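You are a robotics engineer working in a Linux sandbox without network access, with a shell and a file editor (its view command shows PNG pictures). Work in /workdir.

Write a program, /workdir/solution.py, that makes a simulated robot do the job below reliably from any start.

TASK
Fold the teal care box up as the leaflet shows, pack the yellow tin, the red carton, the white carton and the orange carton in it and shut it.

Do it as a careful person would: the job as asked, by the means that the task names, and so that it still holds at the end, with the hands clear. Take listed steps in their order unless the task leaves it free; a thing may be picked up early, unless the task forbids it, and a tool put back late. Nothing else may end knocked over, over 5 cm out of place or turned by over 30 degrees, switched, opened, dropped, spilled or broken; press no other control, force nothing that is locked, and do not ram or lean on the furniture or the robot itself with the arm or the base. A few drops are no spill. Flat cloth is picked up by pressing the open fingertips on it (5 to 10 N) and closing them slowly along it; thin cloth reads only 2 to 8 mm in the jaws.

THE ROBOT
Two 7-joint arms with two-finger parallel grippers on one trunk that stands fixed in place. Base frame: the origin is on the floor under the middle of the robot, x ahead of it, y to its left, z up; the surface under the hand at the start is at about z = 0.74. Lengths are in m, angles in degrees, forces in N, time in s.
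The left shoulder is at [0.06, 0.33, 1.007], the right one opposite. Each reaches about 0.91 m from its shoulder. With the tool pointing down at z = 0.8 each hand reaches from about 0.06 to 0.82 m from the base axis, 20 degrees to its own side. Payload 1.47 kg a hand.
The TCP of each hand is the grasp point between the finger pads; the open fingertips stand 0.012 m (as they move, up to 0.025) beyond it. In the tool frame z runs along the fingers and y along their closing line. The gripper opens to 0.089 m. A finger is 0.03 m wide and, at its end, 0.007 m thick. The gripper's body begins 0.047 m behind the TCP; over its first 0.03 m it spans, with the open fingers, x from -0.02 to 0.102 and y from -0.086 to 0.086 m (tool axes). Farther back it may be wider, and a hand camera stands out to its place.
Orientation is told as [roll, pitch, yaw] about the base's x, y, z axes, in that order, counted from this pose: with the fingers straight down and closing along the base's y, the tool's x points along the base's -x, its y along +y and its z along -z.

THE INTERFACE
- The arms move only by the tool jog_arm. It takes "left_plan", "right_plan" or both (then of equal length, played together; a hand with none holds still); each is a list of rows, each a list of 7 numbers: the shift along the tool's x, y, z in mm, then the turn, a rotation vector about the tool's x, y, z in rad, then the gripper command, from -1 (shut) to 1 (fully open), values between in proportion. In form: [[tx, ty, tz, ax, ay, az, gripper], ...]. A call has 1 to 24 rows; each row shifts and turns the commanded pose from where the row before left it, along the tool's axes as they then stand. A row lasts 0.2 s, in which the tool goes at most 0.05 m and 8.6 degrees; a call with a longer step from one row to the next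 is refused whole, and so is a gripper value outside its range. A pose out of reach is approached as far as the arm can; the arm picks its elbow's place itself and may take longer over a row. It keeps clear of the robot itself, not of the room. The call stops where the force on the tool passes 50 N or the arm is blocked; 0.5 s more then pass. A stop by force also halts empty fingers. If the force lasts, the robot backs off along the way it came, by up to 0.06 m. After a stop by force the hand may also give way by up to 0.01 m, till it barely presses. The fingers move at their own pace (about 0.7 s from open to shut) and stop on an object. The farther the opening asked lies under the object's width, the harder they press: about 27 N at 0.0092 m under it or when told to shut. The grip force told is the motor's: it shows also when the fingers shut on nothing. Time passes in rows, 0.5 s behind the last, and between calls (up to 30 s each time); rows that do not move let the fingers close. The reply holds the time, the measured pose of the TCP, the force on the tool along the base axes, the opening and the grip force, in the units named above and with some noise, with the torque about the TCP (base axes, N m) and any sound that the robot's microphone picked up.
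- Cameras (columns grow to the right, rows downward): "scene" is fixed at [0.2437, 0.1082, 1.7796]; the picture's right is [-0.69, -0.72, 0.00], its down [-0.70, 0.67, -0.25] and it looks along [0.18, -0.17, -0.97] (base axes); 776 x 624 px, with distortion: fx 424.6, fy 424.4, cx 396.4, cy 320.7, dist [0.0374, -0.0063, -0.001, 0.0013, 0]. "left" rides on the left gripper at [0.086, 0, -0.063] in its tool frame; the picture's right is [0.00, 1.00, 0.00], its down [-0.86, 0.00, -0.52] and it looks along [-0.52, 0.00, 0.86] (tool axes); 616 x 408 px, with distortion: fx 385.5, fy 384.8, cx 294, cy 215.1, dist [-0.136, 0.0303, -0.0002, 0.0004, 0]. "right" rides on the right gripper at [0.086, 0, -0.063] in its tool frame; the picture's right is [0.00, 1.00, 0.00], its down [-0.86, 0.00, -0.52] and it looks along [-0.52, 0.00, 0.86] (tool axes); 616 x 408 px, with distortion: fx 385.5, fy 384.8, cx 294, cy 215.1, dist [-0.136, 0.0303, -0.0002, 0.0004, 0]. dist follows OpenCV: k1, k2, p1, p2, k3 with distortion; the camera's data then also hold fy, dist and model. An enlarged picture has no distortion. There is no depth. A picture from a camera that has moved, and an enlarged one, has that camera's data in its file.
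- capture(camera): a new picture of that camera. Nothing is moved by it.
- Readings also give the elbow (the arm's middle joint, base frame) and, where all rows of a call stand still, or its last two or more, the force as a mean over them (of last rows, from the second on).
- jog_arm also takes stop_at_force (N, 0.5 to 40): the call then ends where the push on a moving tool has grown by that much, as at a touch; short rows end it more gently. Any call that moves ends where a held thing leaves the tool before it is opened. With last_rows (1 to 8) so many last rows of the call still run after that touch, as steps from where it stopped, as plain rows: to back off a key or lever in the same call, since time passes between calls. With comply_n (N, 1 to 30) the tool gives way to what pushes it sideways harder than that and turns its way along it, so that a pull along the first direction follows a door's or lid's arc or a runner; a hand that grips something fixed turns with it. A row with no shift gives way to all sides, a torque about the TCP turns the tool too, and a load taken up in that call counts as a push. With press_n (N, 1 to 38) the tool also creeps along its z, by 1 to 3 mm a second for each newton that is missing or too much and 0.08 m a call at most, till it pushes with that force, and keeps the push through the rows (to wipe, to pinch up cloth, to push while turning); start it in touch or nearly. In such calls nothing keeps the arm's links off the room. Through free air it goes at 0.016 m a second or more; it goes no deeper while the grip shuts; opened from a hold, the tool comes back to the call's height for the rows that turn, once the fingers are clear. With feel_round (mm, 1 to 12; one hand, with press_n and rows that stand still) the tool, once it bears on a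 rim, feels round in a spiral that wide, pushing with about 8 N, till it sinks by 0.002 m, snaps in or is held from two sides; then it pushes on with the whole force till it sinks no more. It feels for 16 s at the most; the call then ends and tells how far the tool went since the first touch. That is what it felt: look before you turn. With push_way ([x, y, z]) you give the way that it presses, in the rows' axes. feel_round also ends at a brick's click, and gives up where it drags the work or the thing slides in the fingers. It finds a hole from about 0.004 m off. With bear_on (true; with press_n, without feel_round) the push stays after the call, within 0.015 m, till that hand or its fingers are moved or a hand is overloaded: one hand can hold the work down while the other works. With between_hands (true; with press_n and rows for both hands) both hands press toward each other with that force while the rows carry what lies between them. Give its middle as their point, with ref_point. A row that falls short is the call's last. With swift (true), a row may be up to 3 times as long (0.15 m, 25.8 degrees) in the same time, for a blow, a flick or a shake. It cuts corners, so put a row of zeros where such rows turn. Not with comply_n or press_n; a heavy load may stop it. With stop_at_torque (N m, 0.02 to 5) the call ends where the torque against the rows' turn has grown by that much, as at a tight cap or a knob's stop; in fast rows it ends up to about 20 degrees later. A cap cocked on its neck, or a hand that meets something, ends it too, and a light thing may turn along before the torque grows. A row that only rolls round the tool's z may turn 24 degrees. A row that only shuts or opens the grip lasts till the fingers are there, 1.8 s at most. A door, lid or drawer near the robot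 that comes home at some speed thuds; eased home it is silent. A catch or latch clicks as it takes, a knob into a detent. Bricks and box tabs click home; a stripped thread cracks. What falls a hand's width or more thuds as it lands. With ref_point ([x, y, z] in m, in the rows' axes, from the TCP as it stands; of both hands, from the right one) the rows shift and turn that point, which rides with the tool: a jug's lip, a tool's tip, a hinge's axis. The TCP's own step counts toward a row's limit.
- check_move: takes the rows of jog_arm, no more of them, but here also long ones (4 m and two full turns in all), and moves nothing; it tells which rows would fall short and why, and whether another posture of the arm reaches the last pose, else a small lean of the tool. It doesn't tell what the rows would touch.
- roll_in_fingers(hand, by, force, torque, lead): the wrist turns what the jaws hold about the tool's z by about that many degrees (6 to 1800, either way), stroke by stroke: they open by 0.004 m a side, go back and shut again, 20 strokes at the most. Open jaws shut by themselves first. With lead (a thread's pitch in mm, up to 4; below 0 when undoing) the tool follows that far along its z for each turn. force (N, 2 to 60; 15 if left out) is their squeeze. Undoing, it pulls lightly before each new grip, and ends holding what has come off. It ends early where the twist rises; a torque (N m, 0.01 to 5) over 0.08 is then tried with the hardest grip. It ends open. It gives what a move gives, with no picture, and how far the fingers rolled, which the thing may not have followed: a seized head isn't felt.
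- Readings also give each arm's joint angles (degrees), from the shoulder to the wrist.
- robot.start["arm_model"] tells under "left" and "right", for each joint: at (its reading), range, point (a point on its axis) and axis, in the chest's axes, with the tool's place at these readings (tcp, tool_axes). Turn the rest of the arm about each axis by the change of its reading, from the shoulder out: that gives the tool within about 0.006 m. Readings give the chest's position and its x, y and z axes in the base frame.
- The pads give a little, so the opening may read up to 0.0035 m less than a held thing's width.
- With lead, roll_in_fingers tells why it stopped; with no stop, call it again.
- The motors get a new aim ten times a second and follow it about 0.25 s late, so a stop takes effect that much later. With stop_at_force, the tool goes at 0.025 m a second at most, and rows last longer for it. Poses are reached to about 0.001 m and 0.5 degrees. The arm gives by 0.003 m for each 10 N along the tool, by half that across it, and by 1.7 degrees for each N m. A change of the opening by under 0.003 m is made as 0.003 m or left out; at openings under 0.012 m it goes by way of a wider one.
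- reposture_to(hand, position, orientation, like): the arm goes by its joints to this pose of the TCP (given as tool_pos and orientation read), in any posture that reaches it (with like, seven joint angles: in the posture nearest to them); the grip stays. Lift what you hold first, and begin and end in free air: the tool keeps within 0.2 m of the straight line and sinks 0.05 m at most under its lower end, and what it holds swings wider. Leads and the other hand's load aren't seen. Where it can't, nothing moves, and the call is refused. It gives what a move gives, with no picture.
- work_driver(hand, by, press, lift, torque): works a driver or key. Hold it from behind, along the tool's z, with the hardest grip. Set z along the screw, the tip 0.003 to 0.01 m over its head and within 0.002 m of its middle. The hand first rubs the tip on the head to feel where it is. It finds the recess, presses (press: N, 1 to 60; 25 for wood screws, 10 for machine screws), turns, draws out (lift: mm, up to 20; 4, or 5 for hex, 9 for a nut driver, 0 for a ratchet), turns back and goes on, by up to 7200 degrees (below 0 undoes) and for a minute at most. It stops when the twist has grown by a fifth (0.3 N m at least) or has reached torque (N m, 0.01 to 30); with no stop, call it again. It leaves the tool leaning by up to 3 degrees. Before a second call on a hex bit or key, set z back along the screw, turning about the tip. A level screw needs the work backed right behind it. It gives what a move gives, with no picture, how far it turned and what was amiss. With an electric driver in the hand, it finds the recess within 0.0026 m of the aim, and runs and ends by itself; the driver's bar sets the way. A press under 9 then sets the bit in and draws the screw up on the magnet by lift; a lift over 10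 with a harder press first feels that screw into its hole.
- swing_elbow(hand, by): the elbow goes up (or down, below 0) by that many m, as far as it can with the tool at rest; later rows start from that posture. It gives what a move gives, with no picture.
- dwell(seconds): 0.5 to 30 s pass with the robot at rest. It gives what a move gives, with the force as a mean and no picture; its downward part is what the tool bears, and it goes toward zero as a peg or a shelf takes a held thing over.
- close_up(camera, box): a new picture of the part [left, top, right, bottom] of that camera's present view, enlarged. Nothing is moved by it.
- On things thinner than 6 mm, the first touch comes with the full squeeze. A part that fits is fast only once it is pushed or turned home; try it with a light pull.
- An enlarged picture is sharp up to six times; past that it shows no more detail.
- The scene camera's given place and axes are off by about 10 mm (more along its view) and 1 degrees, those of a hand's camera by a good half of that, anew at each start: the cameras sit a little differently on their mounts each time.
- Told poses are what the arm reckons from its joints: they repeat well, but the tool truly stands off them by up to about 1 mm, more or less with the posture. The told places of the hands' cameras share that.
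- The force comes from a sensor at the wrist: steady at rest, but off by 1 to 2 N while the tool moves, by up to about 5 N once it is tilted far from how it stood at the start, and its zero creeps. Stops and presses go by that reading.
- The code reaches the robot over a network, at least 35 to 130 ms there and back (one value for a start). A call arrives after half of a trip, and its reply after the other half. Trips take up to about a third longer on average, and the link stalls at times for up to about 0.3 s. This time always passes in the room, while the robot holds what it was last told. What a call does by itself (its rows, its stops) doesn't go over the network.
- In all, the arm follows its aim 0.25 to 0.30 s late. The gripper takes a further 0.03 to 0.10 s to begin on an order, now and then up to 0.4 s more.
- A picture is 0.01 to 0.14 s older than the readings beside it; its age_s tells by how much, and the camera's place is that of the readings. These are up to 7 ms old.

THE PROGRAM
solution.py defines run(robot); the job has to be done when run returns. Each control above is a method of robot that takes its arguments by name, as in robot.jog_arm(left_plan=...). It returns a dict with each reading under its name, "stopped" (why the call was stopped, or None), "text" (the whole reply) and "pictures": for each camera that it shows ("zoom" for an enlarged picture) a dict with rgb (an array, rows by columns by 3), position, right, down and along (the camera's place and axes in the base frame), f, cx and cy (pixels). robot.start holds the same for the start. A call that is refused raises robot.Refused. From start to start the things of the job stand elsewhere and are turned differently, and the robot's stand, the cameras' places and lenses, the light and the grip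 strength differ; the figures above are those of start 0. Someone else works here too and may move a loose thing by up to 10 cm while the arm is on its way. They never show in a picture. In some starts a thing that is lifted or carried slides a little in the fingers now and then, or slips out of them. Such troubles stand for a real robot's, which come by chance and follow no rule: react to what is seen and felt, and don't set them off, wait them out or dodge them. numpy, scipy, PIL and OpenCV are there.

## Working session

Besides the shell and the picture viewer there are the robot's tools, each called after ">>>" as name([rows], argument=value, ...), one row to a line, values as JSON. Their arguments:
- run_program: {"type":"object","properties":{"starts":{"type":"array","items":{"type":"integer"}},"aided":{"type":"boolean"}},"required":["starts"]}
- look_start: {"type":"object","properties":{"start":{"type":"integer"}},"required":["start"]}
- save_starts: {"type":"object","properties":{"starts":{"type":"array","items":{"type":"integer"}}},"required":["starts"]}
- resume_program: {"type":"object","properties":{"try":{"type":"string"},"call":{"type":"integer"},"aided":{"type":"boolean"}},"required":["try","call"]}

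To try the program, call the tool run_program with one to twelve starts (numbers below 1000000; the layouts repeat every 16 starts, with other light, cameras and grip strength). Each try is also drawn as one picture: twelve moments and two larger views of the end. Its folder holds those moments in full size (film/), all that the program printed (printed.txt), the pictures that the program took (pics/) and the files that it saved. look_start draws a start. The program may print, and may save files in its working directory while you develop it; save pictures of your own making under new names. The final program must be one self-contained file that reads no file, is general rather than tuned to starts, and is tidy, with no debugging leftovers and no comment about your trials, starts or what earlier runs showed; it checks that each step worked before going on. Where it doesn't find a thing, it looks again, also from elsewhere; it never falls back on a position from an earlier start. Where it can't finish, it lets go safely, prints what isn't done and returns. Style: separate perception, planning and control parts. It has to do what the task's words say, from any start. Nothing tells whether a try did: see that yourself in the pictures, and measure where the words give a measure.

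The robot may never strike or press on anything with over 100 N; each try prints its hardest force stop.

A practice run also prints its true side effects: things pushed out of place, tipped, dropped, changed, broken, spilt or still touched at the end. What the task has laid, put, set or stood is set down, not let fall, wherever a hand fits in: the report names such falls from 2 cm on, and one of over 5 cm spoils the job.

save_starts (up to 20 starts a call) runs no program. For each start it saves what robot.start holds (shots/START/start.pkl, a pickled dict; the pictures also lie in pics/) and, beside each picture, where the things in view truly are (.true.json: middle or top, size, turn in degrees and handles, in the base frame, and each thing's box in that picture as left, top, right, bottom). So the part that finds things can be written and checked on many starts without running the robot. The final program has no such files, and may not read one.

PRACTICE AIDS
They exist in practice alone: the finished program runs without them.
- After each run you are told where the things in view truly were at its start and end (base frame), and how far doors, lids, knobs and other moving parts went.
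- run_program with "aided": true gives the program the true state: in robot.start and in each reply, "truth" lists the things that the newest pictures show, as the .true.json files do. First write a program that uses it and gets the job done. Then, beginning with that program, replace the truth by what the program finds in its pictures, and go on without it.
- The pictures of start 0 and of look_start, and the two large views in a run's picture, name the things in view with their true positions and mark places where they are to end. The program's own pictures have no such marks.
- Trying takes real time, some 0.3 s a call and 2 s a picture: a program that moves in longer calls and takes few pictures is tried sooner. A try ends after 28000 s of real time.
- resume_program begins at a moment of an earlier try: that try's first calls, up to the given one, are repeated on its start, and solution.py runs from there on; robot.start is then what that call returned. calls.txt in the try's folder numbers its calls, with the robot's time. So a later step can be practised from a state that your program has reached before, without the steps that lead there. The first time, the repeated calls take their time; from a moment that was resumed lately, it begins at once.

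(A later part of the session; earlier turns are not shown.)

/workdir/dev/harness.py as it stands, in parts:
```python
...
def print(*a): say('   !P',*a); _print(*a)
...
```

View /workdir/runs/077_start60/film.png

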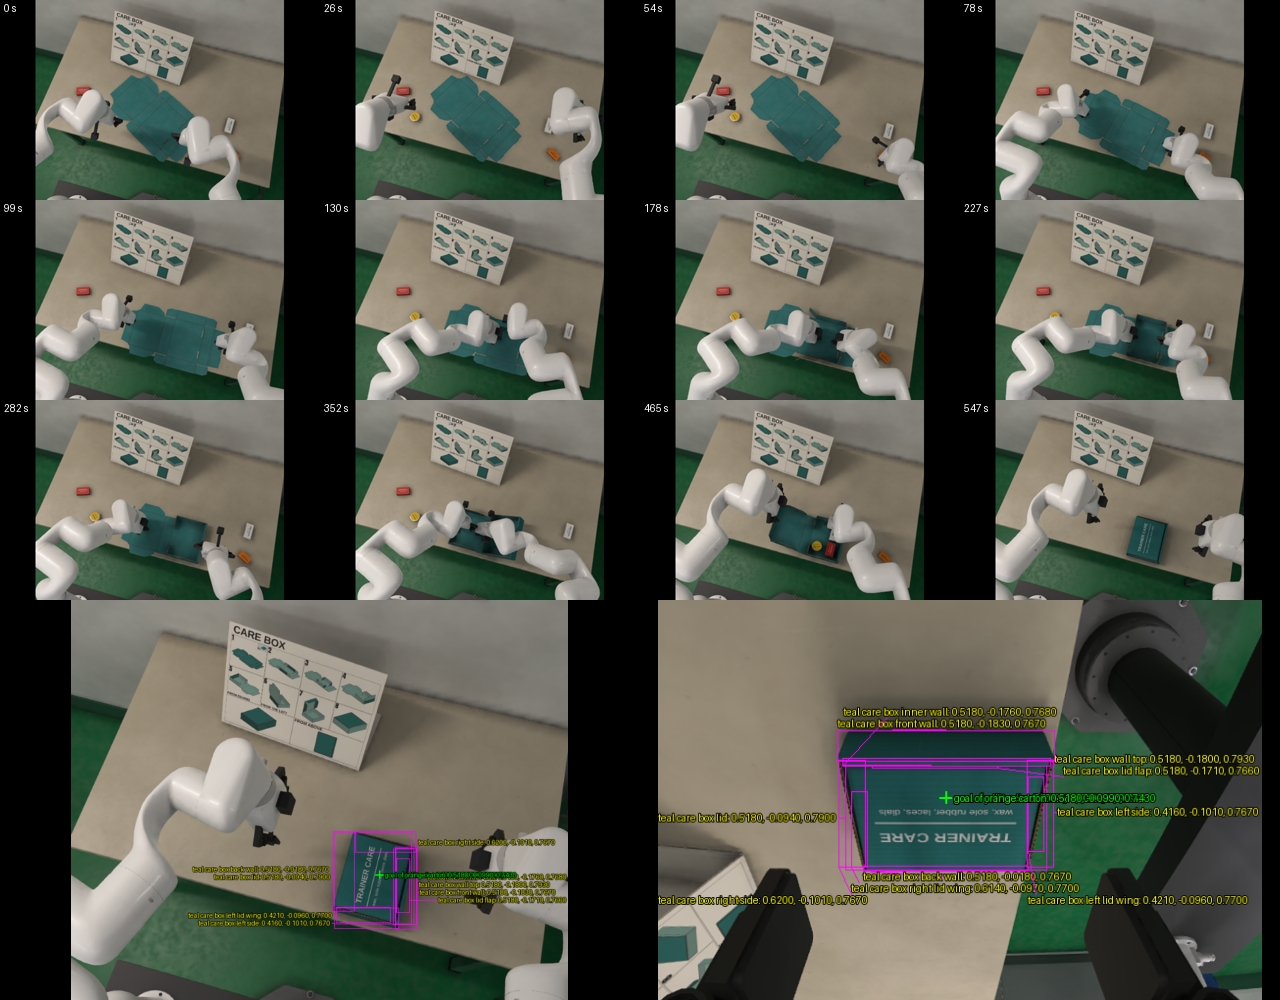

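```bash
cd /workdir; ls runs/077_start60/pics/*.png | tail -12; cat > dev/ends.py <<'E'
# ends.py RUN : last look into the tray and the end view of each start of a run -> /tmp/a.png
import sys,glob,os
from PIL import Image,ImageDraw
runs=sorted(d for r in sys.argv[1:] for d in glob.glob(f'/workdir/runs/{r}_start*'))
w,h=400,265; cols=2 if len(runs)>3 else 1; rows=(len(runs)+cols-1)//cols
W=Image.new('RGB',(w*2*cols,h*rows))
for k,d in enumerate(runs):
    f=sorted(glob.glob(d+'/pics/*.png'))
    for j,p in enumerate((f[-5],f[-1])):
        i=Image.open(p).convert('RGB').resize((w,h),Image.LANCZOS); ImageDraw.Draw(i).text((3,3),os.path.basename(d)+' '+os.path.basename(p),fill=(255,255,0))
        W.paste(i,((k%cols*2+j)*w,k//cols*h))
W.save('/tmp/a.png')
E
python3 dev/ends.py 077; cat dev/harness.py; cat dev/all.py
```

```text
runs/077_start60/pics/282_right.png
runs/077_start60/pics/288_left.png
runs/077_start60/pics/289_right.png
runs/077_start60/pics/296_right.png
runs/077_start60/pics/300_right.png
runs/077_start60/pics/306_left.png
runs/077_start60/pics/307_right.png
runs/077_start60/pics/314_right.png
runs/077_start60/pics/316_right.png
runs/077_start60/pics/321_left.png
runs/077_start60/pics/349_left.png
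runs/077_start60/pics/350_right.png

# ======== dev harness ========
import pickle as _pk, base64 as _b64, traceback as _tb
np.set_printoptions(precision=1,suppress=True,linewidth=160)
import sys as _sys
_LOG=open('log.txt','w')
_print=print
def say(*a): _print(*a,file=_LOG,flush=True)
def print(*a): say('   !P',*a); _print(*a)
class _Spy:
    def __init__(s,robot,n): s.r=robot; s.start=robot.start; s.Refused=robot.Refused; s.n=n; s.log=[]; s.job=None; s.truth=robot.start.get('truth')
    def __getattr__(s,name):
        f=getattr(s.r,name)
        def g(**k):
            r=f(**k); s.n+=name!='check_move'
            if 'truth' in r: s.truth=r['truth']
            extra=[l for l in r['text'].split('\n') if not l.startswith(('left_','right_','chest','time','left joints','right joints')) and 'times; it' not in l and not l.startswith(('the things','truth'))]
            extra=[l[:170] for l in extra if l.strip() and 'changed by as much' not in l and 'stops so far' not in l]
            if s.job and 'left_tool_pos' in r and name not in('capture','close_up'):
                s.job.arms.state.update(r); fr=_sys._getframe(1); names=[]
                while fr:
                    if fr.f_code.co_name not in('call','follow','move','experiment','run','travel','<module>') and isinstance(fr.f_locals.get('self'),(Job,Arms)): names.append(fr.f_code.co_name)
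                    fr=fr.f_back
                rep(s.job,'<'.join(names[:2])+('!' if r['stopped'] else ''),*[h for h in HANDS if h+'_plan' in k or k.get('hand')==h])
                s.log.append((s.n,name,dict(s.job.arms.aims),{a:b for a,b in r.items() if a not in('pictures','text')}))
            if extra and name not in('capture','close_up'): say('   !',extra)
            return r
        return g
SHORT={'left side':'ls','right side':'rs','left front ear':'lfe','right front ear':'rfe','left back ear':'lbe','right back ear':'rbe','front wall':'fw','wall top':'wt','inner wall':'iw','back wall':'bw','lid':'lid','lid flap':'flap','left lid wing':'lw','right lid wing':'rw'}
def truth(job): return {t['name'].replace('teal care box ',''):t for t in (job.arms.robot.truth or [])}
_last={}
def _f(v,n=1): return '['+' '.join(f'{x:.{n}f}' for x in v)+']'
def rep(job,tag,*hands):
    t=truth(job); b=t.get('teal care box'); s=f"{job.arms.robot.n} {job.arms.state['time']:.0f}s {tag}"
    if job.box:
        for h in hands:
            p=job.arms.pose(h); s+=f" |{'L' if h==job.lid_hand else 'F'} {_f(job.box.local(p.position+p.axes[:,2]*fingertip_reach(p.opening)/1000))} F{_f(job.box.axes.T@job.arms.force(h))} w{job.arms.opening(h):.0f}"
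    s+=' |'
    for n,v in sorted(t.items()):
        if 'now' in v and abs(v['now']-_last.get(n,0))>1.2: s+=f" {SHORT[n]}={v['now']:.0f}"; _last[n]=v['now']
    if b and job.box:
        d=f" d{_f(job.box.local(b['centre'])[:2],0)} {wrap(b['yaw']-job.box.yaw):.0f}".replace('-0','0')+(f" tilt{b['tilt']}" if b['tilt'] else '')
        if d!=_last.get('d'): s+=d; _last['d']=d
    for h in hands:
        for it in ITEMS:
            if it.name in t and tag.startswith(('carry','feel','release','take')):
                p=job.arms.pose(h); d=(np.array(t[it.name]['centre'])-p.position)@p.axes*1000
                if np.linalg.norm(d)<70: s+=f" {it.name[:3]}{_f(d,0)}"+(f"tilt{t[it.name]['tilt']}" if t[it.name].get('tilt') else '')
    say(s)
def true_box(job):
    t=truth(job); b=t['teal care box']; pts=[(vec(0,0),b['centre'][:2])]
    for n,p in(('lid',(0,132.6)),('back wall',(0,81.6)),('front wall',(0,-81.6)),('left side',(-101.5,0)),('right side',(101.5,0)),('lid flap',(0,285.6)),('wall top',(0,-132.6))):
        if n in t and abs(t[n]['pivot'][2]-.7415)<.0016: pts.append((vec(*p)/1000,t[n]['pivot'][:2]))
    f=lambda x: np.r_[np.concatenate([x[:2]+turn(UP,x[2])[:2,:2]@p-q for p,q in pts]),wrap(x[2]-b['yaw'])*.001]
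    x=least_squares(f,[*b['centre'][:2],b['yaw']]).x
    return BoxFrame(x[:2],x[2])
def snap(job,point=(0,0,0),half=0.2):
    c=job.scene0; d=job.box.world(point)-c['position']; z=d@c['along']; u=c['cx']+c['f']*(d@c['right'])/z; v=c['cy']+c['f']*(d@c['down'])/z; w=c['f']*half/z
    job.arms.robot.close_up(camera='scene',box=[int(max(0,u-w)),int(max(0,v-w*.8)),int(min(775,u+w)),int(min(623,v+w*.8))])
def checkpoint(job,name):
    r=job.arms.robot; job.arms.robot=None; st=job.arms.state; job.arms.state={k:v for k,v in st.items() if k not in('pictures','text')}
    try: open(f'ck_{name}.pkl','wb').write(_pk.dumps((r.n,_plain(job))))
    except Exception as e: print('ck failed',e)
    job.arms.robot=r; say(f'== ck {name} call {r.n} t {st["time"]}')
def _plain(o):
    if isinstance(o,tuple) and hasattr(o,'_fields'): return ('@nt',type(o).__name__,[_plain(x) for x in o])
    if isinstance(o,dict): return {k:_plain(v) for k,v in o.items()}
    if isinstance(o,list): return [_plain(v) for v in o]
    if type(o).__name__ in globals() and isinstance(globals()[type(o).__name__],type) and hasattr(o,'__dict__'): return ('@ob',type(o).__name__,{k:(v.astype('f4') if k=='grid' else _plain(v)) for k,v in o.__dict__.items() if not(k=='arms' and type(o).__name__!='Job')})
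    return o
def _live(o):
    if isinstance(o,tuple) and len(o)==3 and isinstance(o[0],str) and o[0]=='@nt': return globals()[o[1]](*[_live(x) for x in o[2]])
    if isinstance(o,tuple) and len(o)==3 and isinstance(o[0],str) and o[0]=='@ob':
        x=object.__new__(globals()[o[1]]); x.__dict__.update({k:_live(v) for k,v in o[2].items()}); return x
    if isinstance(o,dict): return {k:_live(v) for k,v in o.items()}
    if isinstance(o,list): return [_live(v) for v in o]
    return o
def run(robot):
    if CK:
        n,j=_pk.loads(__import__('zlib').decompress(_b64.b64decode(CK))); job=_live(j); spy=_Spy(robot,n); job.arms.robot=spy
        job.eyes.arms=job.arms
    else:
        spy=_Spy(robot,0); job=Job(spy); job.scene0={k:v for k,v in robot.start['pictures']['scene'].items() if k!='rgb'}
    spy.job=job
    try: experiment(job)
    except Exception: say(_tb.format_exc()[-700:])
    open('log.pkl','wb').write(_pk.dumps(_plain([list(x) for x in spy.log])))

def steps(job,first=0,last=99):
    job.__dict__.setdefault('fallen',set())
    for i,st in list(enumerate(job.steps()))[first:last]:
        if not job.attempt(*st): say('FAILED',st[0]); return
        checkpoint(job,f's{i+1}')
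def probe_paths(job,fn):
    """runs fn with follow() replaced by check_move"""
    a=job.arms; R=a.robot.r; out=[]; f0=a.follow
    def fake(paths,**k):
        for h,p in paths.items():
            here=a.aims[h]; p=[a.chain[h].aim(x,a.joints(h)) for x in p]
            for i in range(0,len(p),23):
                t=R.check_move(**{h+'_plan':a._relative(h,[p[0]._replace(position=p[0].position+UP*.1)]+p[i:i+23])})['text']; a.aims[h]=here
                if 'every row' not in t: out.append(t[:150])
    a.follow=fake
    try: fn()
    finally: del a.follow
    return out
def experiment(job): steps(job)
```

View /tmp/a.png

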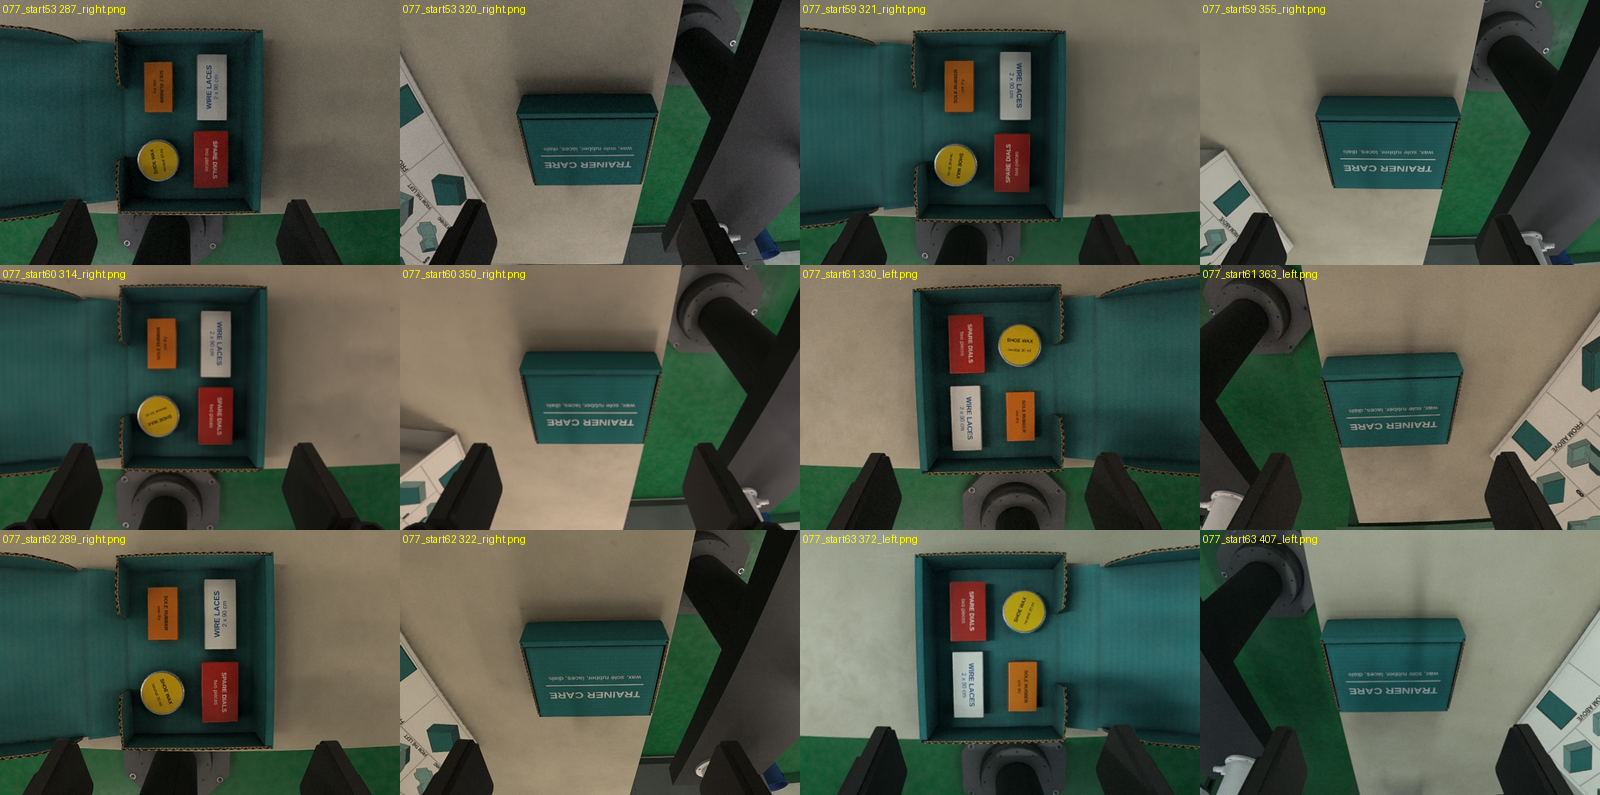

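```bash
cd /workdir; python3 dev/build.py all.py
```

```text
(no output)
```

>>> run_program(starts=[60], aided=true)

```text
start 60: the program ran to its end; ended at 541 s after 300 calls; force stops 0; side effects: none; picture: runs/078_start60/film.png
truly, at the start (base frame, m): teal care box middle [0.569, 0.041, 0.741], turned -29.0 degrees; yellow tin middle [0.511, 0.398, 0.75], turned 50.0 degrees; teal care box inside top [0.57, 0.043, 0.743], turned -29.0 degrees; red carton middle [0.632, 0.512, 0.75], turned -71.0 degrees; white carton middle [0.653, -0.297, 0.749], turned 175.0 degrees; orange carton middle [0.51, -0.344, 0.75], turned 59.0 degrees; teal care box left back ear middle [0.511, 0.197, 0.741], turned to 0.0 degrees (shut 90.0, open 0.0); teal care box left lid wing middle [0.571, 0.284, 0.741], turned to 0.0 degrees (shut 90.0, open 0.0); teal care box inner wall middle [0.489, -0.102, 0.741], turned to -0.0 degrees (shut 90.0, open 0.0); teal care box wall top middle [0.503, -0.077, 0.741], turned to -0.0 degrees (shut 90.0, open 0.0); teal care box front wall middle [0.517, -0.052, 0.741], turned to -0.0 degrees (shut 90.0, open 0.0); teal care box left front ear middle [0.406, 0.01, 0.741], turned to -0.0 degrees (shut 90.0, open 0.0); teal care box left side middle [0.458, 0.104, 0.741], turned to 0.0 degrees (shut 90.0, open 0.0); teal care box right front ear middle [0.628, -0.114, 0.741], turned to -0.0 degrees (shut 90.0, open 0.0); teal care box back wall middle [0.622, 0.135, 0.741], turned to -0.0 degrees (shut 90.0, open 0.0); teal care box lid middle [0.671, 0.224, 0.741], turned to 0.0 degrees (shut 90.0, open 0.0)
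truly, at the end (base frame, m): teal care box middle [0.517, -0.098, 0.741], turned 0.0 degrees; teal care box wall top middle [0.517, -0.176, 0.793], turned to 86.6 degrees (shut 90.0, open 0.0); teal care box front wall middle [0.517, -0.18, 0.767], turned to 89.5 degrees (shut 90.0, open 0.0); teal care box inner wall middle [0.517, -0.173, 0.768], turned to 93.9 degrees (shut 90.0, open 0.0); teal care box lid flap middle [0.517, -0.169, 0.77], turned to 85.4 degrees (shut 90.0, open 0.0); teal care box lid middle [0.517, -0.091, 0.792], turned to 93.0 degrees (shut 90.0, open 0.0); teal care box back wall middle [0.517, -0.015, 0.767], turned to 87.6 degrees (shut 90.0, open 0.0); teal care box right lid wing middle [0.614, -0.094, 0.772], turned to 91.9 degrees (shut 90.0, open 0.0); teal care box left lid wing middle [0.42, -0.094, 0.772], turned to 90.4 degrees (shut 90.0, open 0.0); teal care box left side middle [0.415, -0.098, 0.767], turned to 89.4 degrees (shut 90.0, open 0.0); teal care box right side middle [0.619, -0.098, 0.767], turned to 89.4 degrees (shut 90.0, open 0.0)
truly, parts that move: teal care box left back ear turns from 90 (shut) to 0 (open) degrees: 0 at the start, -78.9 to 172 on the way, 89.6 at the end; teal care box left lid wing turns from 90 (shut) to 0 (open) degrees: 0 at the start, 0 to 172 on the way, 90.4 at the end; teal care box inner wall turns from 90 (shut) to 0 (open) degrees: -0 at the start, -0 to 110.2 on the way, 93.9 at the end; teal care box wall top turns from 90 (shut) to 0 (open) degrees: -0 at the start, -0.1 to 114 on the way, 86.6 at the end; teal care box front wall turns from 90 (shut) to 0 (open) degrees: -0 at the start, -0 to 90.5 on the way, 89.5 at the end; teal care box left front ear turns from 90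 (shut) to 0 (open) degrees: -0 at the start, -78.9 to 147.3 on the way, 89.6 at the end; teal care box left side turns from 90 (shut) to 0 (open) degrees: 0 at the start, 0 to 161.7 on the way, 89.4 at the end; teal care box right front ear turns from 90 (shut) to 0 (open) degrees: -0 at the start, -77.1 to 148.4 on the way, 89.6 at the end
```

```bash
cd /workdir; python3 - <<'E'
import difflib,glob
def load(d):
    L=[l.split() for l in open(d+'/calls.txt')]; t=[0]+[float(l[1]) for l in L]
    return [(int(l[0]),l[3],round(t[i+1]-t[i],1),t[i+1]) for i,l in enumerate(L)]
a,b=load('runs/077_start60'),load('runs/078_start60')
log={}
for l in open(glob.glob('runs/078_start60/**/log.txt',recursive=True)[0]):
    if l[0].isdigit(): log[int(l.split()[0])]=l.strip()[:170]
# DP alignment
import numpy as np
n,m=len(a),len(b); D=np.zeros((n+1,m+1)); D[:,0]=np.arange(n+1); D[0]=np.arange(m+1)
c=lambda i,j: min(1.5,abs(a[i][2]-b[j][2]))+(3 if a[i][1]!=b[j][1] else 0)
for i in range(n):
    for j in range(m): D[i+1,j+1]=min(D[i,j]+c(i,j),D[i,j+1]+1,D[i+1,j]+1)
i,j=n,m; out=[]
while i and j:
    if np.isclose(D[i,j],D[i-1,j-1]+c(i-1,j-1)):
        if c(i-1,j-1)>0.55: out.append(('diff',a[i-1],b[j-1],log.get(b[j-1][0])))
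        i-=1;j-=1
    elif np.isclose(D[i,j],D[i-1,j]+1): out.append(('extra077',a[i-1],log.get(b[j-1][0]))); i-=1
    else: out.append(('extra078',b[j-1],log.get(b[j-1][0]))); j-=1
for o in out[::-1]: print(*o)
E
```

```text
diff (44, 'jog_arm', 2.5, 67.3) (44, 'jog_arm', 3.1, 68.4) 44 68s drag<straighten |L [-29.3 304.3 8.1] F[0.0 0.0 0.0] w0 |F [0.1 -165.6 7.5] F[-0.2 -0.3 0.0] w0 | d[0 0] 0
extra077 (58, 'jog_arm', 1.0, 85.3) 57 85s drag<straighten |L [-165.4 80.7 2.5] F[1.4 4.9 12.9] w0 |F [111.9 -302.5 0.9] F[-1.3 2.0 9.3] w0 | d[17 -133] 27
extra077 (59, 'jog_arm', 0.9, 86.2) 57 85s drag<straighten |L [-165.4 80.7 2.5] F[1.4 4.9 12.9] w0 |F [111.9 -302.5 0.9] F[-1.3 2.0 9.3] w0 | d[17 -133] 27
diff (60, 'jog_arm', 1.9, 88.1) (58, 'jog_arm', 2.7, 88.0) 58 88s drag<straighten |L [-164.5 79.8 60.6] F[-0.3 -0.1 0.1] w0 |F [111.8 -302.4 60.0] F[-0.1 -0.2 0.3] w0 | d[17 -134] 27
diff (77, 'jog_arm', 4.3, 113.2) (75, 'jog_arm', 3.5, 112.5) 75 112s meet_edge<prise |F [114.2 -10.1 8.4] F[-0.2 -0.2 0.9] w89 | d[-1 0] 0
diff (83, 'jog_arm', 1.1, 123.4) (81, 'jog_arm', 1.9, 123.5) 81 124s untwist<press_over |F [105.7 -9.5 128.5] F[-0.1 -0.2 0.2] w89 | d[0 0] -1
diff (84, 'reposture_to', 2.5, 125.9) (82, 'reposture_to', 1.6, 125.1) 82 125s reposture<untwist |F [105.8 -8.9 127.7] F[-0.2 -0.4 0.0] w89 |
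diff (93, 'jog_arm', 2.6, 147.8) (91, 'jog_arm', 1.9, 146.4) 91 146s press_over<fold_upright |F [-134.7 -10.4 59.2] F[-0.1 -0.1 0.2] w0 | lbe=-38 lfe=-38 ls=84
diff (96, 'jog_arm', 6.3, 158.1) (94, 'jog_arm', 5.6, 156.0) 94 156s fold_ear<fold_ear_pair |F [-89.2 -101.9 17.6] F[-0.1 -1.2 0.5] w61 | lfe=81 ls=83
diff (111, 'jog_arm', 2.2, 194.9) (109, 'jog_arm', 3.0, 193.5) 109 194s fold_ear<fold_ear_pair |L [-100.0 104.6 17.2] F[0.1 0.2 -0.2] w40 | lbe=90 ls=81
diff (128, 'jog_arm', 1.4, 233.5) (126, 'jog_arm', 2.2, 233.2) 126 233s crease_roll<fold_front |F [-1.0 -140.9 58.8] F[-0.2 0.2 -0.1] w89 | fw=1 iw=6 lfe=75 rfe=75 wt=56
diff (148, 'jog_arm', 1.8, 261.2) (146, 'jog_arm', 1.1, 260.3) 146 260s roll_inner<fold_front |F [-0.6 -79.6 10.8] F[-1.8 -9.8 4.1] w12 | iw=110 wt=70
diff (149, 'jog_arm', 1.7, 262.9) (147, 'jog_arm', 1.0, 261.3) 147 261s roll_inner<fold_front |F [-0.8 -78.5 11.2] F[-0.6 -7.0 1.0] w10 |
diff (155, 'jog_arm', 1.0, 272.2) (153, 'jog_arm', 1.6, 271.3) 153 271s seat_tabs<fold_front |F [-0.4 -77.1 75.3] F[0.1 0.0 0.1] w0 |
diff (184, 'jog_arm', 2.7, 338.3) (182, 'jog_arm', 1.9, 336.3) 182 336s press_over<fold_upright |L [-128.5 211.1 53.3] F[-0.2 0.2 0.6] w0 | lw=91
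diff (198, 'jog_arm', 3.2, 365.1) (196, 'jog_arm', 2.6, 362.7) 196 363s lower_tray<attempt |L [0.2 180.9 97.1] F[-0.3 0.7 0.0] w0 |F [-0.9 -17.9 6.8] F[0.2 0.1 0.4] w0 | d[1 0] 0
diff (200, 'jog_arm', 4.4, 371.2) (198, 'jog_arm', 3.6, 367.9) 198 368s park<inspect |F [0.1 -190.5 284.0] F[0.1 -0.2 0.5] w89 | bw=27
diff (201, 'jog_arm', 2.3, 373.5) (199, 'jog_arm', 3.1, 371.0) 199 371s look<find_box |L [-42.6 -0.1 214.2] F[-0.2 -0.2 0.4] w89 |
diff (203, 'jog_arm', 4.3, 377.9) (201, 'jog_arm', 5.1, 376.2) 201 376s look<take |L [114.0 608.0 128.4] F[-0.7 0.2 0.3] w89 | d[0 0] 0
diff (209, 'jog_arm', 1.9, 386.9) (207, 'jog_arm', 1.2, 384.6) 207 385s take<pack_item |L [115.1 606.1 6.3] F[-0.4 0.2 1.1] w41 | red[1 1 20]
diff (241, 'jog_arm', 1.2, 449.8) (239, 'jog_arm', 2.1, 448.0) 239 448s take<pack_item |F [132.9 -304.6 32.9] F[0.4 0.2 -0.1] w62 | whi[-0 -1 45]
extra077 (255, 'jog_arm', 0.9, 471.4) 252 468s look<take |F [-8.2 -304.9 128.8] F[0.3 0.1 0.5] w89 | d[0 0] 0
extra077 (256, 'reposture_to', 1.5, 472.9) 252 468s look<take |F [-8.2 -304.9 128.8] F[0.3 0.1 0.5] w89 | d[0 0] 0
diff (282, 'jog_arm', 1.8, 513.9) (278, 'jog_arm', 1.1, 508.1) 278 508s shut_lid<shut |F [0.7 -81.1 130.5] F[-0.0 -0.2 0.1] w0 |
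diff (283, 'jog_arm', 3.1, 517.0) (279, 'jog_arm', 2.2, 510.3) 279 510s shut_lid<shut |F [0.2 -84.7 97.7] F[0.2 -0.6 0.9] w0 | lid=67 flap=58
diff (289, 'jog_arm', 2.0, 527.7) (285, 'jog_arm', 1.2, 520.6) 285 521s shut_lid<shut! |L [-0.6 50.0 46.9] F[-0.2 1.0 2.7] w70 |F [-0.2 -84.9 59.2] F[-0.2 -0.2 0.6] w0 | bw=88 lid=87 flap=91
```

```bash
cd /workdir; python3 - <<'E'
import pickle,glob,numpy as np
np.set_printoptions(precision=0,suppress=True,linewidth=200)
L=pickle.load(open(glob.glob('runs/078_start60/**/log.pkl',recursive=True)[0],'rb'))
for e in L:
    if 43<=e[0]<=68:
        s=e[3]; print(e[0],e[1][:4],np.array(s['left_joint angles']),np.array(s['left_tool_pos'])*1000,np.array(s['left_ft_force']),'|',np.array(s['right_joint angles']),np.array(s['right_tool_pos'])*1000,np.array(s['right_ft_force']))
E
sed -n 44,62p runs/077_start60/calls.txt | tr '\n' ';'; echo; sed -n 44,62p runs/078_start60/calls.txt | tr '\n' ';'
```

```text
44 jog_ [  4.  50.  -9.  76.  17.  61. -41.] [693. 325. 772.] [0. 0. 0.] | [ 17.  18.   9. 134.   8.  21.  48.] [ 486. -107.  772.] [-0. -0.  0.]
45 jog_ [  4.  50.  -9.  76.  17.  61. -41.] [693. 325. 767.] [-0.  0. 14.] | [ 17.  19.   9. 134.   8.  20.  47.] [ 486. -107.  767.] [ 1. -1. 13.]
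46 jog_ [  5.  46.  -9.  84.  18.  56. -39.] [674. 319. 767.] [ 5.  2. 12.] | [ 14.  18.  11. 134.   9.  20.  42.] [ 487. -122.  767.] [-2.  5. 13.]
47 jog_ [  6.  42.  -9.  91.  19.  53. -37.] [654. 310. 767.] [ 5.  2. 14.] | [ 11.  18.  11. 135.  10.  21.  36.] [ 490. -141.  767.] [-2.  5. 15.]
48 jog_ [  8.  38.  -9.  97.  20.  51. -34.] [636. 302. 767.] [ 6.  2. 12.] | [  8.  18.  12. 135.  10.  22.  31.] [ 492. -156.  767.] [-2.  4. 15.]
49 jog_ [  9.  35.  -9. 103.  21.  47. -32.] [617. 293. 767.] [ 5.  3. 12.] | [  5.  18.  13. 135.  11.  22.  26.] [ 496. -172.  767.] [-1.  4. 14.]
50 jog_ [ 11.  32. -10. 109.  22.  44. -29.] [597. 284. 767.] [ 5.  3. 12.] | [  3.  18.  13. 135.  11.  23.  21.] [ 499. -187.  767.] [-2.  3. 14.]
51 jog_ [ 13.  29. -10. 114.  22.  42. -26.] [579. 273. 767.] [ 4.  4. 13.] | [  0.  18.  14. 135.  12.  24.  16.] [ 502. -201.  767.] [-1.  5. 13.]
52 jog_ [ 14.  26. -10. 119.  23.  39. -23.] [560. 262. 767.] [ 5.  3. 13.] | [ -2.  18.  14. 134.  12.  25.  12.] [ 504. -215.  767.] [-2.  4. 14.]
53 jog_ [ 16.  23. -10. 124.  24.  36. -20.] [540. 250. 767.] [ 4.  3. 12.] | [ -4.  18.  14. 134.  12.  26.   7.] [ 508. -229.  767.] [-2.  4. 12.]
54 jog_ [ 18.  20.  -9. 128.  24.  33. -16.] [521. 238. 767.] [ 4.  4. 13.] | [ -6.  18.  14. 133.  11.  28.   2.] [ 510. -243.  767.] [-2.  3. 12.]
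55 jog_ [ 20.  18.  -9. 132.  25.  31. -12.] [502. 225. 767.] [ 5.  3. 13.] | [ -8.  19.  14. 132.  11.  29.  -1.] [ 514. -256.  766.] [-2.  3. 13.]
56 jog_ [ 22.  15.  -8. 136.  26.  28.  -8.] [483. 212. 767.] [ 5.  4. 12.] | [-10.  19.  14. 131.  11.  30.  -6.] [ 517. -269.  766.] [-0.  2. 10.]
57 jog_ [ 24.  13.  -8. 140.  26.  26.  -3.] [463. 197. 767.] [ 4.  4. 13.] | [-11.  20.  14. 130.  10.  31. -10.] [ 520. -282.  765.] [-0.  2.  9.]
58 jog_ [ 25.   4. -10. 139.  18.  35.   4.] [464. 195. 825.] [-0.  0.  0.] | [-12.  12.  14. 129.  11.  40.  -9.] [ 520. -281.  824.] [-0. -0.  0.]
59 jog_ [ 25. -21.   4. 138. -19.  39.  42.] [ 470.  134. 1015.] [-0. -0.  0.] | [ -6. -29.  28. 144.   6.  37.  17.] [ 469. -185. 1015.] [-0. -0.  0.]
62 jog_ [ 20.  20. -10. 127.  25.  34. -12.] [526. 225. 772.] [0. 0. 0.] | [ -9.  18.  16. 132.  10.  30.  -1.] [ 513. -253.  772.] [-0. -0.  0.]
63 jog_ [ 20.  21. -10. 127.  25.  33. -12.] [526. 225. 767.] [ 0.  1. 12.] | [ -9.  19.  16. 132.  10.  28.  -1.] [ 513. -253.  767.] [-0.  0. 13.]
64 jog_ [ 21.  20. -10. 128.  25.  32. -11.] [521. 219. 767.] [ 3.  5. 13.] | [ -9.  19.  15. 132.  10.  29.  -2.] [ 514. -260.  767.] [-1.  4. 12.]
65 jog_ [ 22.  20.  -9. 129.  26.  31. -10.] [517. 214. 767.] [ 4.  5. 14.] | [-10.  19.  15. 131.  10.  30.  -4.] [ 517. -266.  767.] [-2.  4. 12.]
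66 jog_ [ 22.  20. -10. 130.  25.  31.  -8.] [515. 212. 767.] [ 4.  5. 14.] | [-11.  19.  15. 131.  10.  30.  -5.] [ 517. -268.  767.] [-2.  3. 13.]
67 jog_ [ 23.  12. -12. 129.  19.  39.  -3.] [515. 211. 824.] [0. 1. 0.] | [-11.  11.  16. 130.  11.  39.  -4.] [ 517. -269.  825.] [-0. -0.  0.]
68 jog_ [ 25. -21.   5. 139. -18.  39.  42.] [ 469.  134. 1015.] [ 0.  1. -0.] | [ -8. -30.  30. 143.   8.  38.  16.] [ 468. -185. 1016.] [-0. -0. -0.]
44 67.3 s jog_arm;45 68.8 s jog_arm;46 70.1 s jog_arm;47 71.3 s jog_arm;48 72.6 s jog_arm;49 73.9 s jog_arm;50 75.1 s jog_arm;51 76.4 s jog_arm;52 77.7 s jog_arm;53 78.9 s jog_arm;54 80.2 s jog_arm;55 81.5 s jog_arm;56 82.9 s jog_arm;57 84.3 s jog_arm;58 85.3 s jog_arm;59 86.2 s jog_arm;60 88.1 s jog_arm;61 90.3 s jog_arm;62 90.5 s capture;
44 68.4 s jog_arm;45 69.9 s jog_arm;46 71.2 s jog_arm;47 72.4 s jog_arm;48 73.7 s jog_arm;49 75.0 s jog_arm;50 76.2 s jog_arm;51 77.5 s jog_arm;52 78.8 s jog_arm;53 80.0 s jog_arm;54 81.5 s jog_arm;55 82.8 s jog_arm;56 84.0 s jog_arm;57 85.3 s jog_arm;58 88.0 s jog_arm;59 90.2 s jog_arm;60 90.4 s capture;61 90.5 s capture;62 92.8 s jog_arm;
```

```bash
cd /workdir; cat > solution.py <<'E'
def run(robot):
    print(robot.start["stopped"])
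    print("\n".join(l[:260] for l in robot.start["text"].split("\n")[:30]))
E
```

```text
(no output)
```

>>> resume_program(try="077_start60", call=58, aided=true)

```text
start 60: the program ran to its end; ended at 85 s after 0 calls; force stops 1, the hardest at 50 N; side effects: care box inner is still touched; care box lid is still touched; picture: runs/079_start60/film.png
truly, at the start (base frame, m): teal care box middle [0.569, 0.041, 0.741], turned -29.0 degrees; yellow tin middle [0.511, 0.398, 0.75], turned 50.0 degrees; teal care box inside top [0.57, 0.043, 0.743], turned -29.0 degrees; red carton middle [0.632, 0.512, 0.75], turned -71.0 degrees; white carton middle [0.653, -0.297, 0.749], turned 175.0 degrees; orange carton middle [0.51, -0.344, 0.75], turned 59.0 degrees; teal care box left back ear middle [0.511, 0.197, 0.741], turned to 0.0 degrees (shut 90.0, open 0.0); teal care box left lid wing middle [0.571, 0.284, 0.741], turned to 0.0 degrees (shut 90.0, open 0.0); teal care box inner wall middle [0.489, -0.102, 0.741], turned to -0.0 degrees (shut 90.0, open 0.0); teal care box wall top middle [0.503, -0.077, 0.741], turned to -0.0 degrees (shut 90.0, open 0.0); teal care box front wall middle [0.517, -0.052, 0.741], turned to -0.0 degrees (shut 90.0, open 0.0); teal care box left front ear middle [0.406, 0.01, 0.741], turned to -0.0 degrees (shut 90.0, open 0.0); teal care box left side middle [0.458, 0.104, 0.741], turned to 0.0 degrees (shut 90.0, open 0.0); teal care box right front ear middle [0.628, -0.114, 0.741], turned to -0.0 degrees (shut 90.0, open 0.0); teal care box back wall middle [0.622, 0.135, 0.741], turned to -0.0 degrees (shut 90.0, open 0.0); teal care box lid middle [0.671, 0.224, 0.741], turned to 0.0 degrees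 (shut 90.0, open 0.0)
truly, at the end (base frame, m): teal care box middle [0.52, -0.083, 0.742], turned -1.0 degrees; yellow tin middle [0.511, 0.398, 0.75], turned 50.0 degrees; teal care box inside top [0.52, -0.081, 0.743], turned -1.0 degrees; red carton middle [0.632, 0.512, 0.75], turned -71.0 degrees; white carton middle [0.649, -0.399, 0.749], turned 175.0 degrees; orange carton middle [0.51, -0.4, 0.75], turned 59.0 degrees; teal care box inner wall middle [0.516, -0.247, 0.742], turned to -0.0 degrees (shut 90.0, open 0.0); teal care box wall top middle [0.517, -0.219, 0.742], turned to -0.0 degrees (shut 90.0, open 0.0); teal care box lid flap middle [0.528, 0.224, 0.742], turned to 0.3 degrees (shut 90.0, open 0.0); teal care box left lid wing middle [0.409, 0.133, 0.742], turned to 0.4 degrees (shut 90.0, open 0.0); teal care box front wall middle [0.517, -0.19, 0.742], turned to 0.0 degrees (shut 90.0, open 0.0); teal care box lid middle [0.525, 0.127, 0.741], turned to 0.0 degrees (shut 90.0, open 0.0); teal care box right front ear middle [0.644, -0.193, 0.742], turned to 0.1 degrees (shut 90.0, open 0.0); teal care box left front ear middle [0.39, -0.187, 0.742], turned to 0.1 degrees (shut 90.0, open 0.0); teal care box back wall middle [0.523, 0.025, 0.742], turned to -0.0 degrees (shut 90.0, open 0.0); teal care box left back ear middle [0.396, 0.027, 0.742], turned to 0.1 degrees (shut 90.0, open 0.0)
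truly, parts that move: teal care box left back ear turns from 90 (shut) to 0 (open) degrees: 0 at the start, 0 to 0.1 on the way, 0.1 at the end; teal care box left lid wing turns from 90 (shut) to 0 (open) degrees: 0 at the start, 0 to 0.4 on the way, 0.4 at the end; teal care box inner wall turns from 90 (shut) to 0 (open) degrees: -0 at the start, -0 to 0.1 on the way, -0 at the end; teal care box wall top turns from 90 (shut) to 0 (open) degrees: -0 at the start, -0.1 to -0 on the way, -0 at the end; teal care box front wall turns from 90 (shut) to 0 (open) degrees: -0 at the start, -0 to -0 on the way, 0 at the end; teal care box left front ear turns from 90 (shut) to 0 (open) degrees: -0 at the start, -0 to 0.1 on the way, 0.1 at the end; teal care box left side turns from 90 (shut) to 0 (open) degrees: 0 at the start, 0 to 0 on the way, 0 at the end; teal care box right front ear turns from 90 (shut) to 0 (open) degrees: -0 at the start, -0 to 0.1 on the way, 0.1 at the end
None
time: 85.3
left_tool_pos: [0.4661, 0.1989, 0.767]
left_orientation: [10.0, 0.4, -177.2]
left_ft_force: [3.7, 4.3, 11.1]
left_ft_torque: [0.08, -0.01, 0.02]
left_gripper_width: 0.0
left_grip_force: 0.6
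left_joint angles: [24.0, 13.1, -7.6, 140.1, 26.2, 25.5, -4.2]
left_elbow: [0.17, 0.2891, 1.281]
right_tool_pos: [0.5198, -0.2804, 0.7656]
right_orientation: [-10.1, 0.1, -177.4]
right_ft_force: [-0.6, 1.7, 7.6]
right_ft_torque: [0.05, -0.1, 0.05]
right_gripper_width: 0.0
right_grip_force: 19.1
right_joint angles: [-12.4, 19.9, 15.4, 130.4, 9.7, 30.7, -8.8]
right_elbow: [0.2069, -0.3481, 1.2651]
left joints allow a turn about the tool's z of: [230.0, -200.0]
right joints allow a turn about the tool's z of: [220.0, -210.0]
chest position: [-0.0003, 0.0002, 1.0071]
chest axes: [[1.0, 0.0, 0.0002], [0.0, 1.0, -0.0001], [-0.0002, 0.0001, 1.0]]
stops so far: 1, the hardest at 50 N
```

```bash
cd /workdir; cat > solution.py <<'E'
def run(robot):
    print(robot.start["stopped"])
    print("\n".join(l[:400] for l in robot.start["text"].split("\n")[:30] if not l.startswith(("chest", "truth"))))
E
```

```text
(no output)
```

>>> resume_program(try="077_start60", call=57, aided=true)

```text
start 60: the program ran to its end; ended at 84 s after 0 calls; force stops 1, the hardest at 50 N; side effects: care box inner is still touched; care box lid is still touched; picture: runs/080_start60/film.png
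truly, at the start (base frame, m): teal care box middle [0.569, 0.041, 0.741], turned -29.0 degrees; yellow tin middle [0.511, 0.398, 0.75], turned 50.0 degrees; teal care box inside top [0.57, 0.043, 0.743], turned -29.0 degrees; red carton middle [0.632, 0.512, 0.75], turned -71.0 degrees; white carton middle [0.653, -0.297, 0.749], turned 175.0 degrees; orange carton middle [0.51, -0.344, 0.75], turned 59.0 degrees; teal care box left back ear middle [0.511, 0.197, 0.741], turned to 0.0 degrees (shut 90.0, open 0.0); teal care box left lid wing middle [0.571, 0.284, 0.741], turned to 0.0 degrees (shut 90.0, open 0.0); teal care box inner wall middle [0.489, -0.102, 0.741], turned to -0.0 degrees (shut 90.0, open 0.0); teal care box wall top middle [0.503, -0.077, 0.741], turned to -0.0 degrees (shut 90.0, open 0.0); teal care box front wall middle [0.517, -0.052, 0.741], turned to -0.0 degrees (shut 90.0, open 0.0); teal care box left front ear middle [0.406, 0.01, 0.741], turned to -0.0 degrees (shut 90.0, open 0.0); teal care box left side middle [0.458, 0.104, 0.741], turned to 0.0 degrees (shut 90.0, open 0.0); teal care box right front ear middle [0.628, -0.114, 0.741], turned to -0.0 degrees (shut 90.0, open 0.0); teal care box back wall middle [0.622, 0.135, 0.741], turned to -0.0 degrees (shut 90.0, open 0.0); teal care box lid middle [0.671, 0.224, 0.741], turned to 0.0 degrees (shut 90.0, open 0.0)
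truly, at the end (base frame, m): teal care box middle [0.52, -0.08, 0.742], turned -2.0 degrees; yellow tin middle [0.511, 0.398, 0.75], turned 50.0 degrees; teal care box inside top [0.52, -0.078, 0.743], turned -2.0 degrees; red carton middle [0.632, 0.512, 0.75], turned -71.0 degrees; white carton middle [0.649, -0.399, 0.749], turned 175.0 degrees; orange carton middle [0.51, -0.4, 0.75], turned 59.0 degrees; teal care box inner wall middle [0.514, -0.244, 0.742], turned to -0.0 degrees (shut 90.0, open 0.0); teal care box wall top middle [0.515, -0.216, 0.742], turned to -0.0 degrees (shut 90.0, open 0.0); teal care box lid flap middle [0.531, 0.227, 0.742], turned to 0.3 degrees (shut 90.0, open 0.0); teal care box left lid wing middle [0.411, 0.137, 0.742], turned to 0.4 degrees (shut 90.0, open 0.0); teal care box front wall middle [0.516, -0.187, 0.742], turned to 0.0 degrees (shut 90.0, open 0.0); teal care box lid middle [0.528, 0.129, 0.741], turned to -0.0 degrees (shut 90.0, open 0.0); teal care box right front ear middle [0.643, -0.192, 0.742], turned to 0.1 degrees (shut 90.0, open 0.0); teal care box left front ear middle [0.389, -0.182, 0.742], turned to 0.1 degrees (shut 90.0, open 0.0); teal care box back wall middle [0.524, 0.028, 0.741], turned to 0.0 degrees (shut 90.0, open 0.0); teal care box left back ear middle [0.397, 0.032, 0.742], turned to 0.1 degrees (shut 90.0, open 0.0)
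truly, parts that move: teal care box left back ear turns from 90 (shut) to 0 (open) degrees: 0 at the start, 0 to 0.1 on the way, 0.1 at the end; teal care box left lid wing turns from 90 (shut) to 0 (open) degrees: 0 at the start, 0 to 0.4 on the way, 0.4 at the end; teal care box inner wall turns from 90 (shut) to 0 (open) degrees: -0 at the start, -0 to 0.1 on the way, -0 at the end; teal care box wall top turns from 90 (shut) to 0 (open) degrees: -0 at the start, -0.1 to -0 on the way, -0 at the end; teal care box front wall turns from 90 (shut) to 0 (open) degrees: -0 at the start, -0 to -0 on the way, 0 at the end; teal care box left front ear turns from 90 (shut) to 0 (open) degrees: -0 at the start, -0 to 0.1 on the way, 0.1 at the end; teal care box left side turns from 90 (shut) to 0 (open) degrees: 0 at the start, 0 to 0 on the way, 0 at the end; teal care box right front ear turns from 90 (shut) to 0 (open) degrees: -0 at the start, -0 to 0.1 on the way, 0.1 at the end
stopped in row 3 (left hand): the force on the tool passed its limit at 50 N (the readings are from after the stop); the commanded pose is now the measured one
time: 84.3
left_tool_pos: [0.4706, 0.2044, 0.7678]
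left_orientation: [9.8, 0.1, -178.0]
left_ft_force: [0.6, 1.0, 2.1]
left_ft_torque: [-0.01, 0.04, 0.0]
left_gripper_width: 0.0
left_grip_force: 0.1
left_joint angles: [23.4, 13.5, -8.1, 139.1, 25.6, 26.7, -5.2]
left_elbow: [0.172, 0.2891, 1.28]
right_tool_pos: [0.518, -0.2778, 0.7661]
right_orientation: [-10.2, 0.2, -178.0]
right_ft_force: [-0.5, -0.7, 1.7]
right_ft_torque: [0.02, -0.03, 0.0]
right_gripper_width: 0.0
right_grip_force: 19.1
right_joint angles: [-12.2, 19.4, 15.6, 131.0, 10.1, 30.3, -8.2]
right_elbow: [0.2049, -0.3471, 1.2661]
left joints allow a turn about the tool's z of: [230.0, -210.0]
right joints allow a turn about the tool's z of: [200.0, -220.0]
stops so far: 1, the hardest at 50 N
stopped in row 3 (left hand): the force on the tool passed its limit at 50 N (the readings are from after the stop); the commanded pose is now the measured one
```

```bash
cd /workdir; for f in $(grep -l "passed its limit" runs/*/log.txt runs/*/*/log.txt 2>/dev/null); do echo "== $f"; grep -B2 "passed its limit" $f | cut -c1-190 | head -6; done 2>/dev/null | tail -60
```

```text
== runs/053_start3/log.txt
56 133s steer<roll_inner |F [1.0 -59.6 48.5] F[-13.8 -0.9 33.3] w56 | iw=80 ls=78 rfe=104 rs=77 wt=7
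57 134s steer<roll_inner! |F [1.6 -51.9 49.2] F[-0.7 0.6 1.8] w53 | fw=90 iw=86 lfe=92 rfe=90 rs=78 d[3 6] 1
   ! ['stopped in row 2 (right hand): the force on the tool passed its limit at 55 N (the readings are from after the stop); the commanded pose is now the measured one']
== runs/060_start16/log.txt
54 80s drag<straighten |F [-166.9 54.5 2.5] F[3.8 -2.9 12.6] w0 |L [-92.9 271.4 2.7] F[3.9 -2.5 16.6] w0 | d[-81 51] 8
55 80s drag<straighten! |F [-168.2 54.3 3.4] F[-1.1 -1.4 2.4] w0 |L [-94.1 272.6 3.5] F[-0.3 0.5 3.7] w0 | d[-82 52] 9
   ! ['stopped in row 1 (right hand): the force on the tool passed its limit at 50 N (the readings are from after the stop); the commanded pose is now the measured one']
--
  File "solution.py", line 578, in follow
    raise Trouble("the arm met something: " + why)
== runs/060_start19/log.txt
168 308s stand_up<fold_lid_edges |L [-91.4 213.0 54.9] F[-0.0 -0.2 0.0] w89 | lw=48
169 310s press_over<fold_lid_edges! |L [-139.1 213.1 23.5] F[-0.3 0.1 0.2] w0 | lw=40 d[1 9] 0 tilt28
   ! ['stopped in row 7 (left hand): the force on the tool passed its limit at 50 N (the readings are from after the stop); the commanded pose is now the measured one']
--
  File "solution.py", line 578, in follow
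    raise Trouble("the arm met something: " + why)
== runs/061_start16/log.txt
82.9 [-25.9, 11.4, 55.2, 152.5, 16.9, 13.9, 12.6] [0.3804, -0.1137, 0.7667] [7.3, 3.3, 14.5] None
59 84s ! |F [-170.4 53.5 3.3] F[-3.1 -2.9 4.3] w0 |L [-102.1 278.3 3.3] F[-3.4 1.9 9.5] w0 |
   ! ['stopped in row 2 (right hand): the force on the tool passed its limit at 50 N (the readings are from after the stop); the commanded pose is now the measured one']
--
  File "solution.py", line 578, in follow
    raise Trouble("the arm met something: " + why)
== runs/064_start16/log.txt
132 232s steer<roll_inner |F [0.6 -60.8 44.9] F[-9.0 0.1 27.8] w54 | fw=92 iw=81 lfe=102 ls=79 rfe=100 rs=79 wt=11
133 233s steer<roll_inner! |F [2.5 -56.8 46.9] F[-1.4 -2.3 7.1] w48 | iw=82 lfe=100 wt=12 d[3 2] 0
   ! ['stopped in row 2 (left hand): the force on the tool passed its limit at 54 N (the readings are from after the stop); the commanded pose is now the measured one']
--
  File "solution.py", line 580, in follow
    raise Trouble("the arm met something: " + why)
== runs/064_start25/log.txt
57 94s stand_up<fold_sides |F [-102.8 -9.4 63.4] F[-0.2 0.0 -0.2] w89 | ls=48 d[1 -1] -1
58 98s press_over<fold_sides! |F [-63.7 -8.9 25.0] F[-0.4 -1.0 5.2] w0 | lbe=-38 lfe=-38 ls=149 d[5 0] 0
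   ! ['stopped in row 16 (right hand): the force on the tool passed its limit at 54 N (the readings are from after the stop); the commanded pose is now the measured one']
--
  File "solution.py", line 580, in follow
    raise Trouble("the arm met something: " + why)
== runs/067_start16/log.txt
131 234s steer<roll_inner |F [0.8 -60.2 46.0] F[-7.9 -0.8 30.4] w54 | iw=81 ls=78 rs=78 wt=9
132 235s steer<roll_inner! |F [2.9 -54.5 48.0] F[0.1 -0.7 7.0] w47 | lfe=99 rfe=98 wt=12 d[3 5] -1
   ! ['stopped in row 2 (left hand): the force on the tool passed its limit at 52 N (the readings are from after the stop); the commanded pose is now the measured one']
--
  File "solution.py", line 587, in follow
    raise Trouble("the arm met something: " + why)
== runs/067_start25/log.txt
113 216s steer<roll_inner |F [0.6 -57.7 45.1] F[-16.0 -1.3 44.2] w60 | iw=86 ls=78
114 217s steer<roll_inner! |F [2.0 -55.9 42.4] F[-3.3 -4.7 9.9] w55 | iw=90 lfe=91 rfe=91 rs=79 wt=10 d[1 2] 0
   ! ['stopped in row 1 (right hand): the force on the tool passed its limit at 57 N (the readings are from after the stop); the commanded pose is now the measured one']
--
  File "solution.py", line 587, in follow
    raise Trouble("the arm met something: " + why)
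== runs/072_start37/log.txt
34 50s drag<straighten |L [59.9 260.6 1.9] F[-2.8 3.5 20.5] w0 |F [0.5 -164.3 2.1] F[1.9 -0.4 9.9] w0 |
35 53s drag<straighten! |L [101.7 217.8 2.7] F[0.3 -0.6 1.5] w0 |F [-80.1 -171.0 2.9] F[-0.5 -0.6 1.6] w0 | d[-21 -19] -14
   ! ['stopped in row 14 (left hand): the force on the tool passed its limit at 50 N (the readings are from after the stop); the commanded pose is now the measured one']
--
  File "solution.py", line 595, in follow
    raise Trouble("the arm met something: " + why)
```

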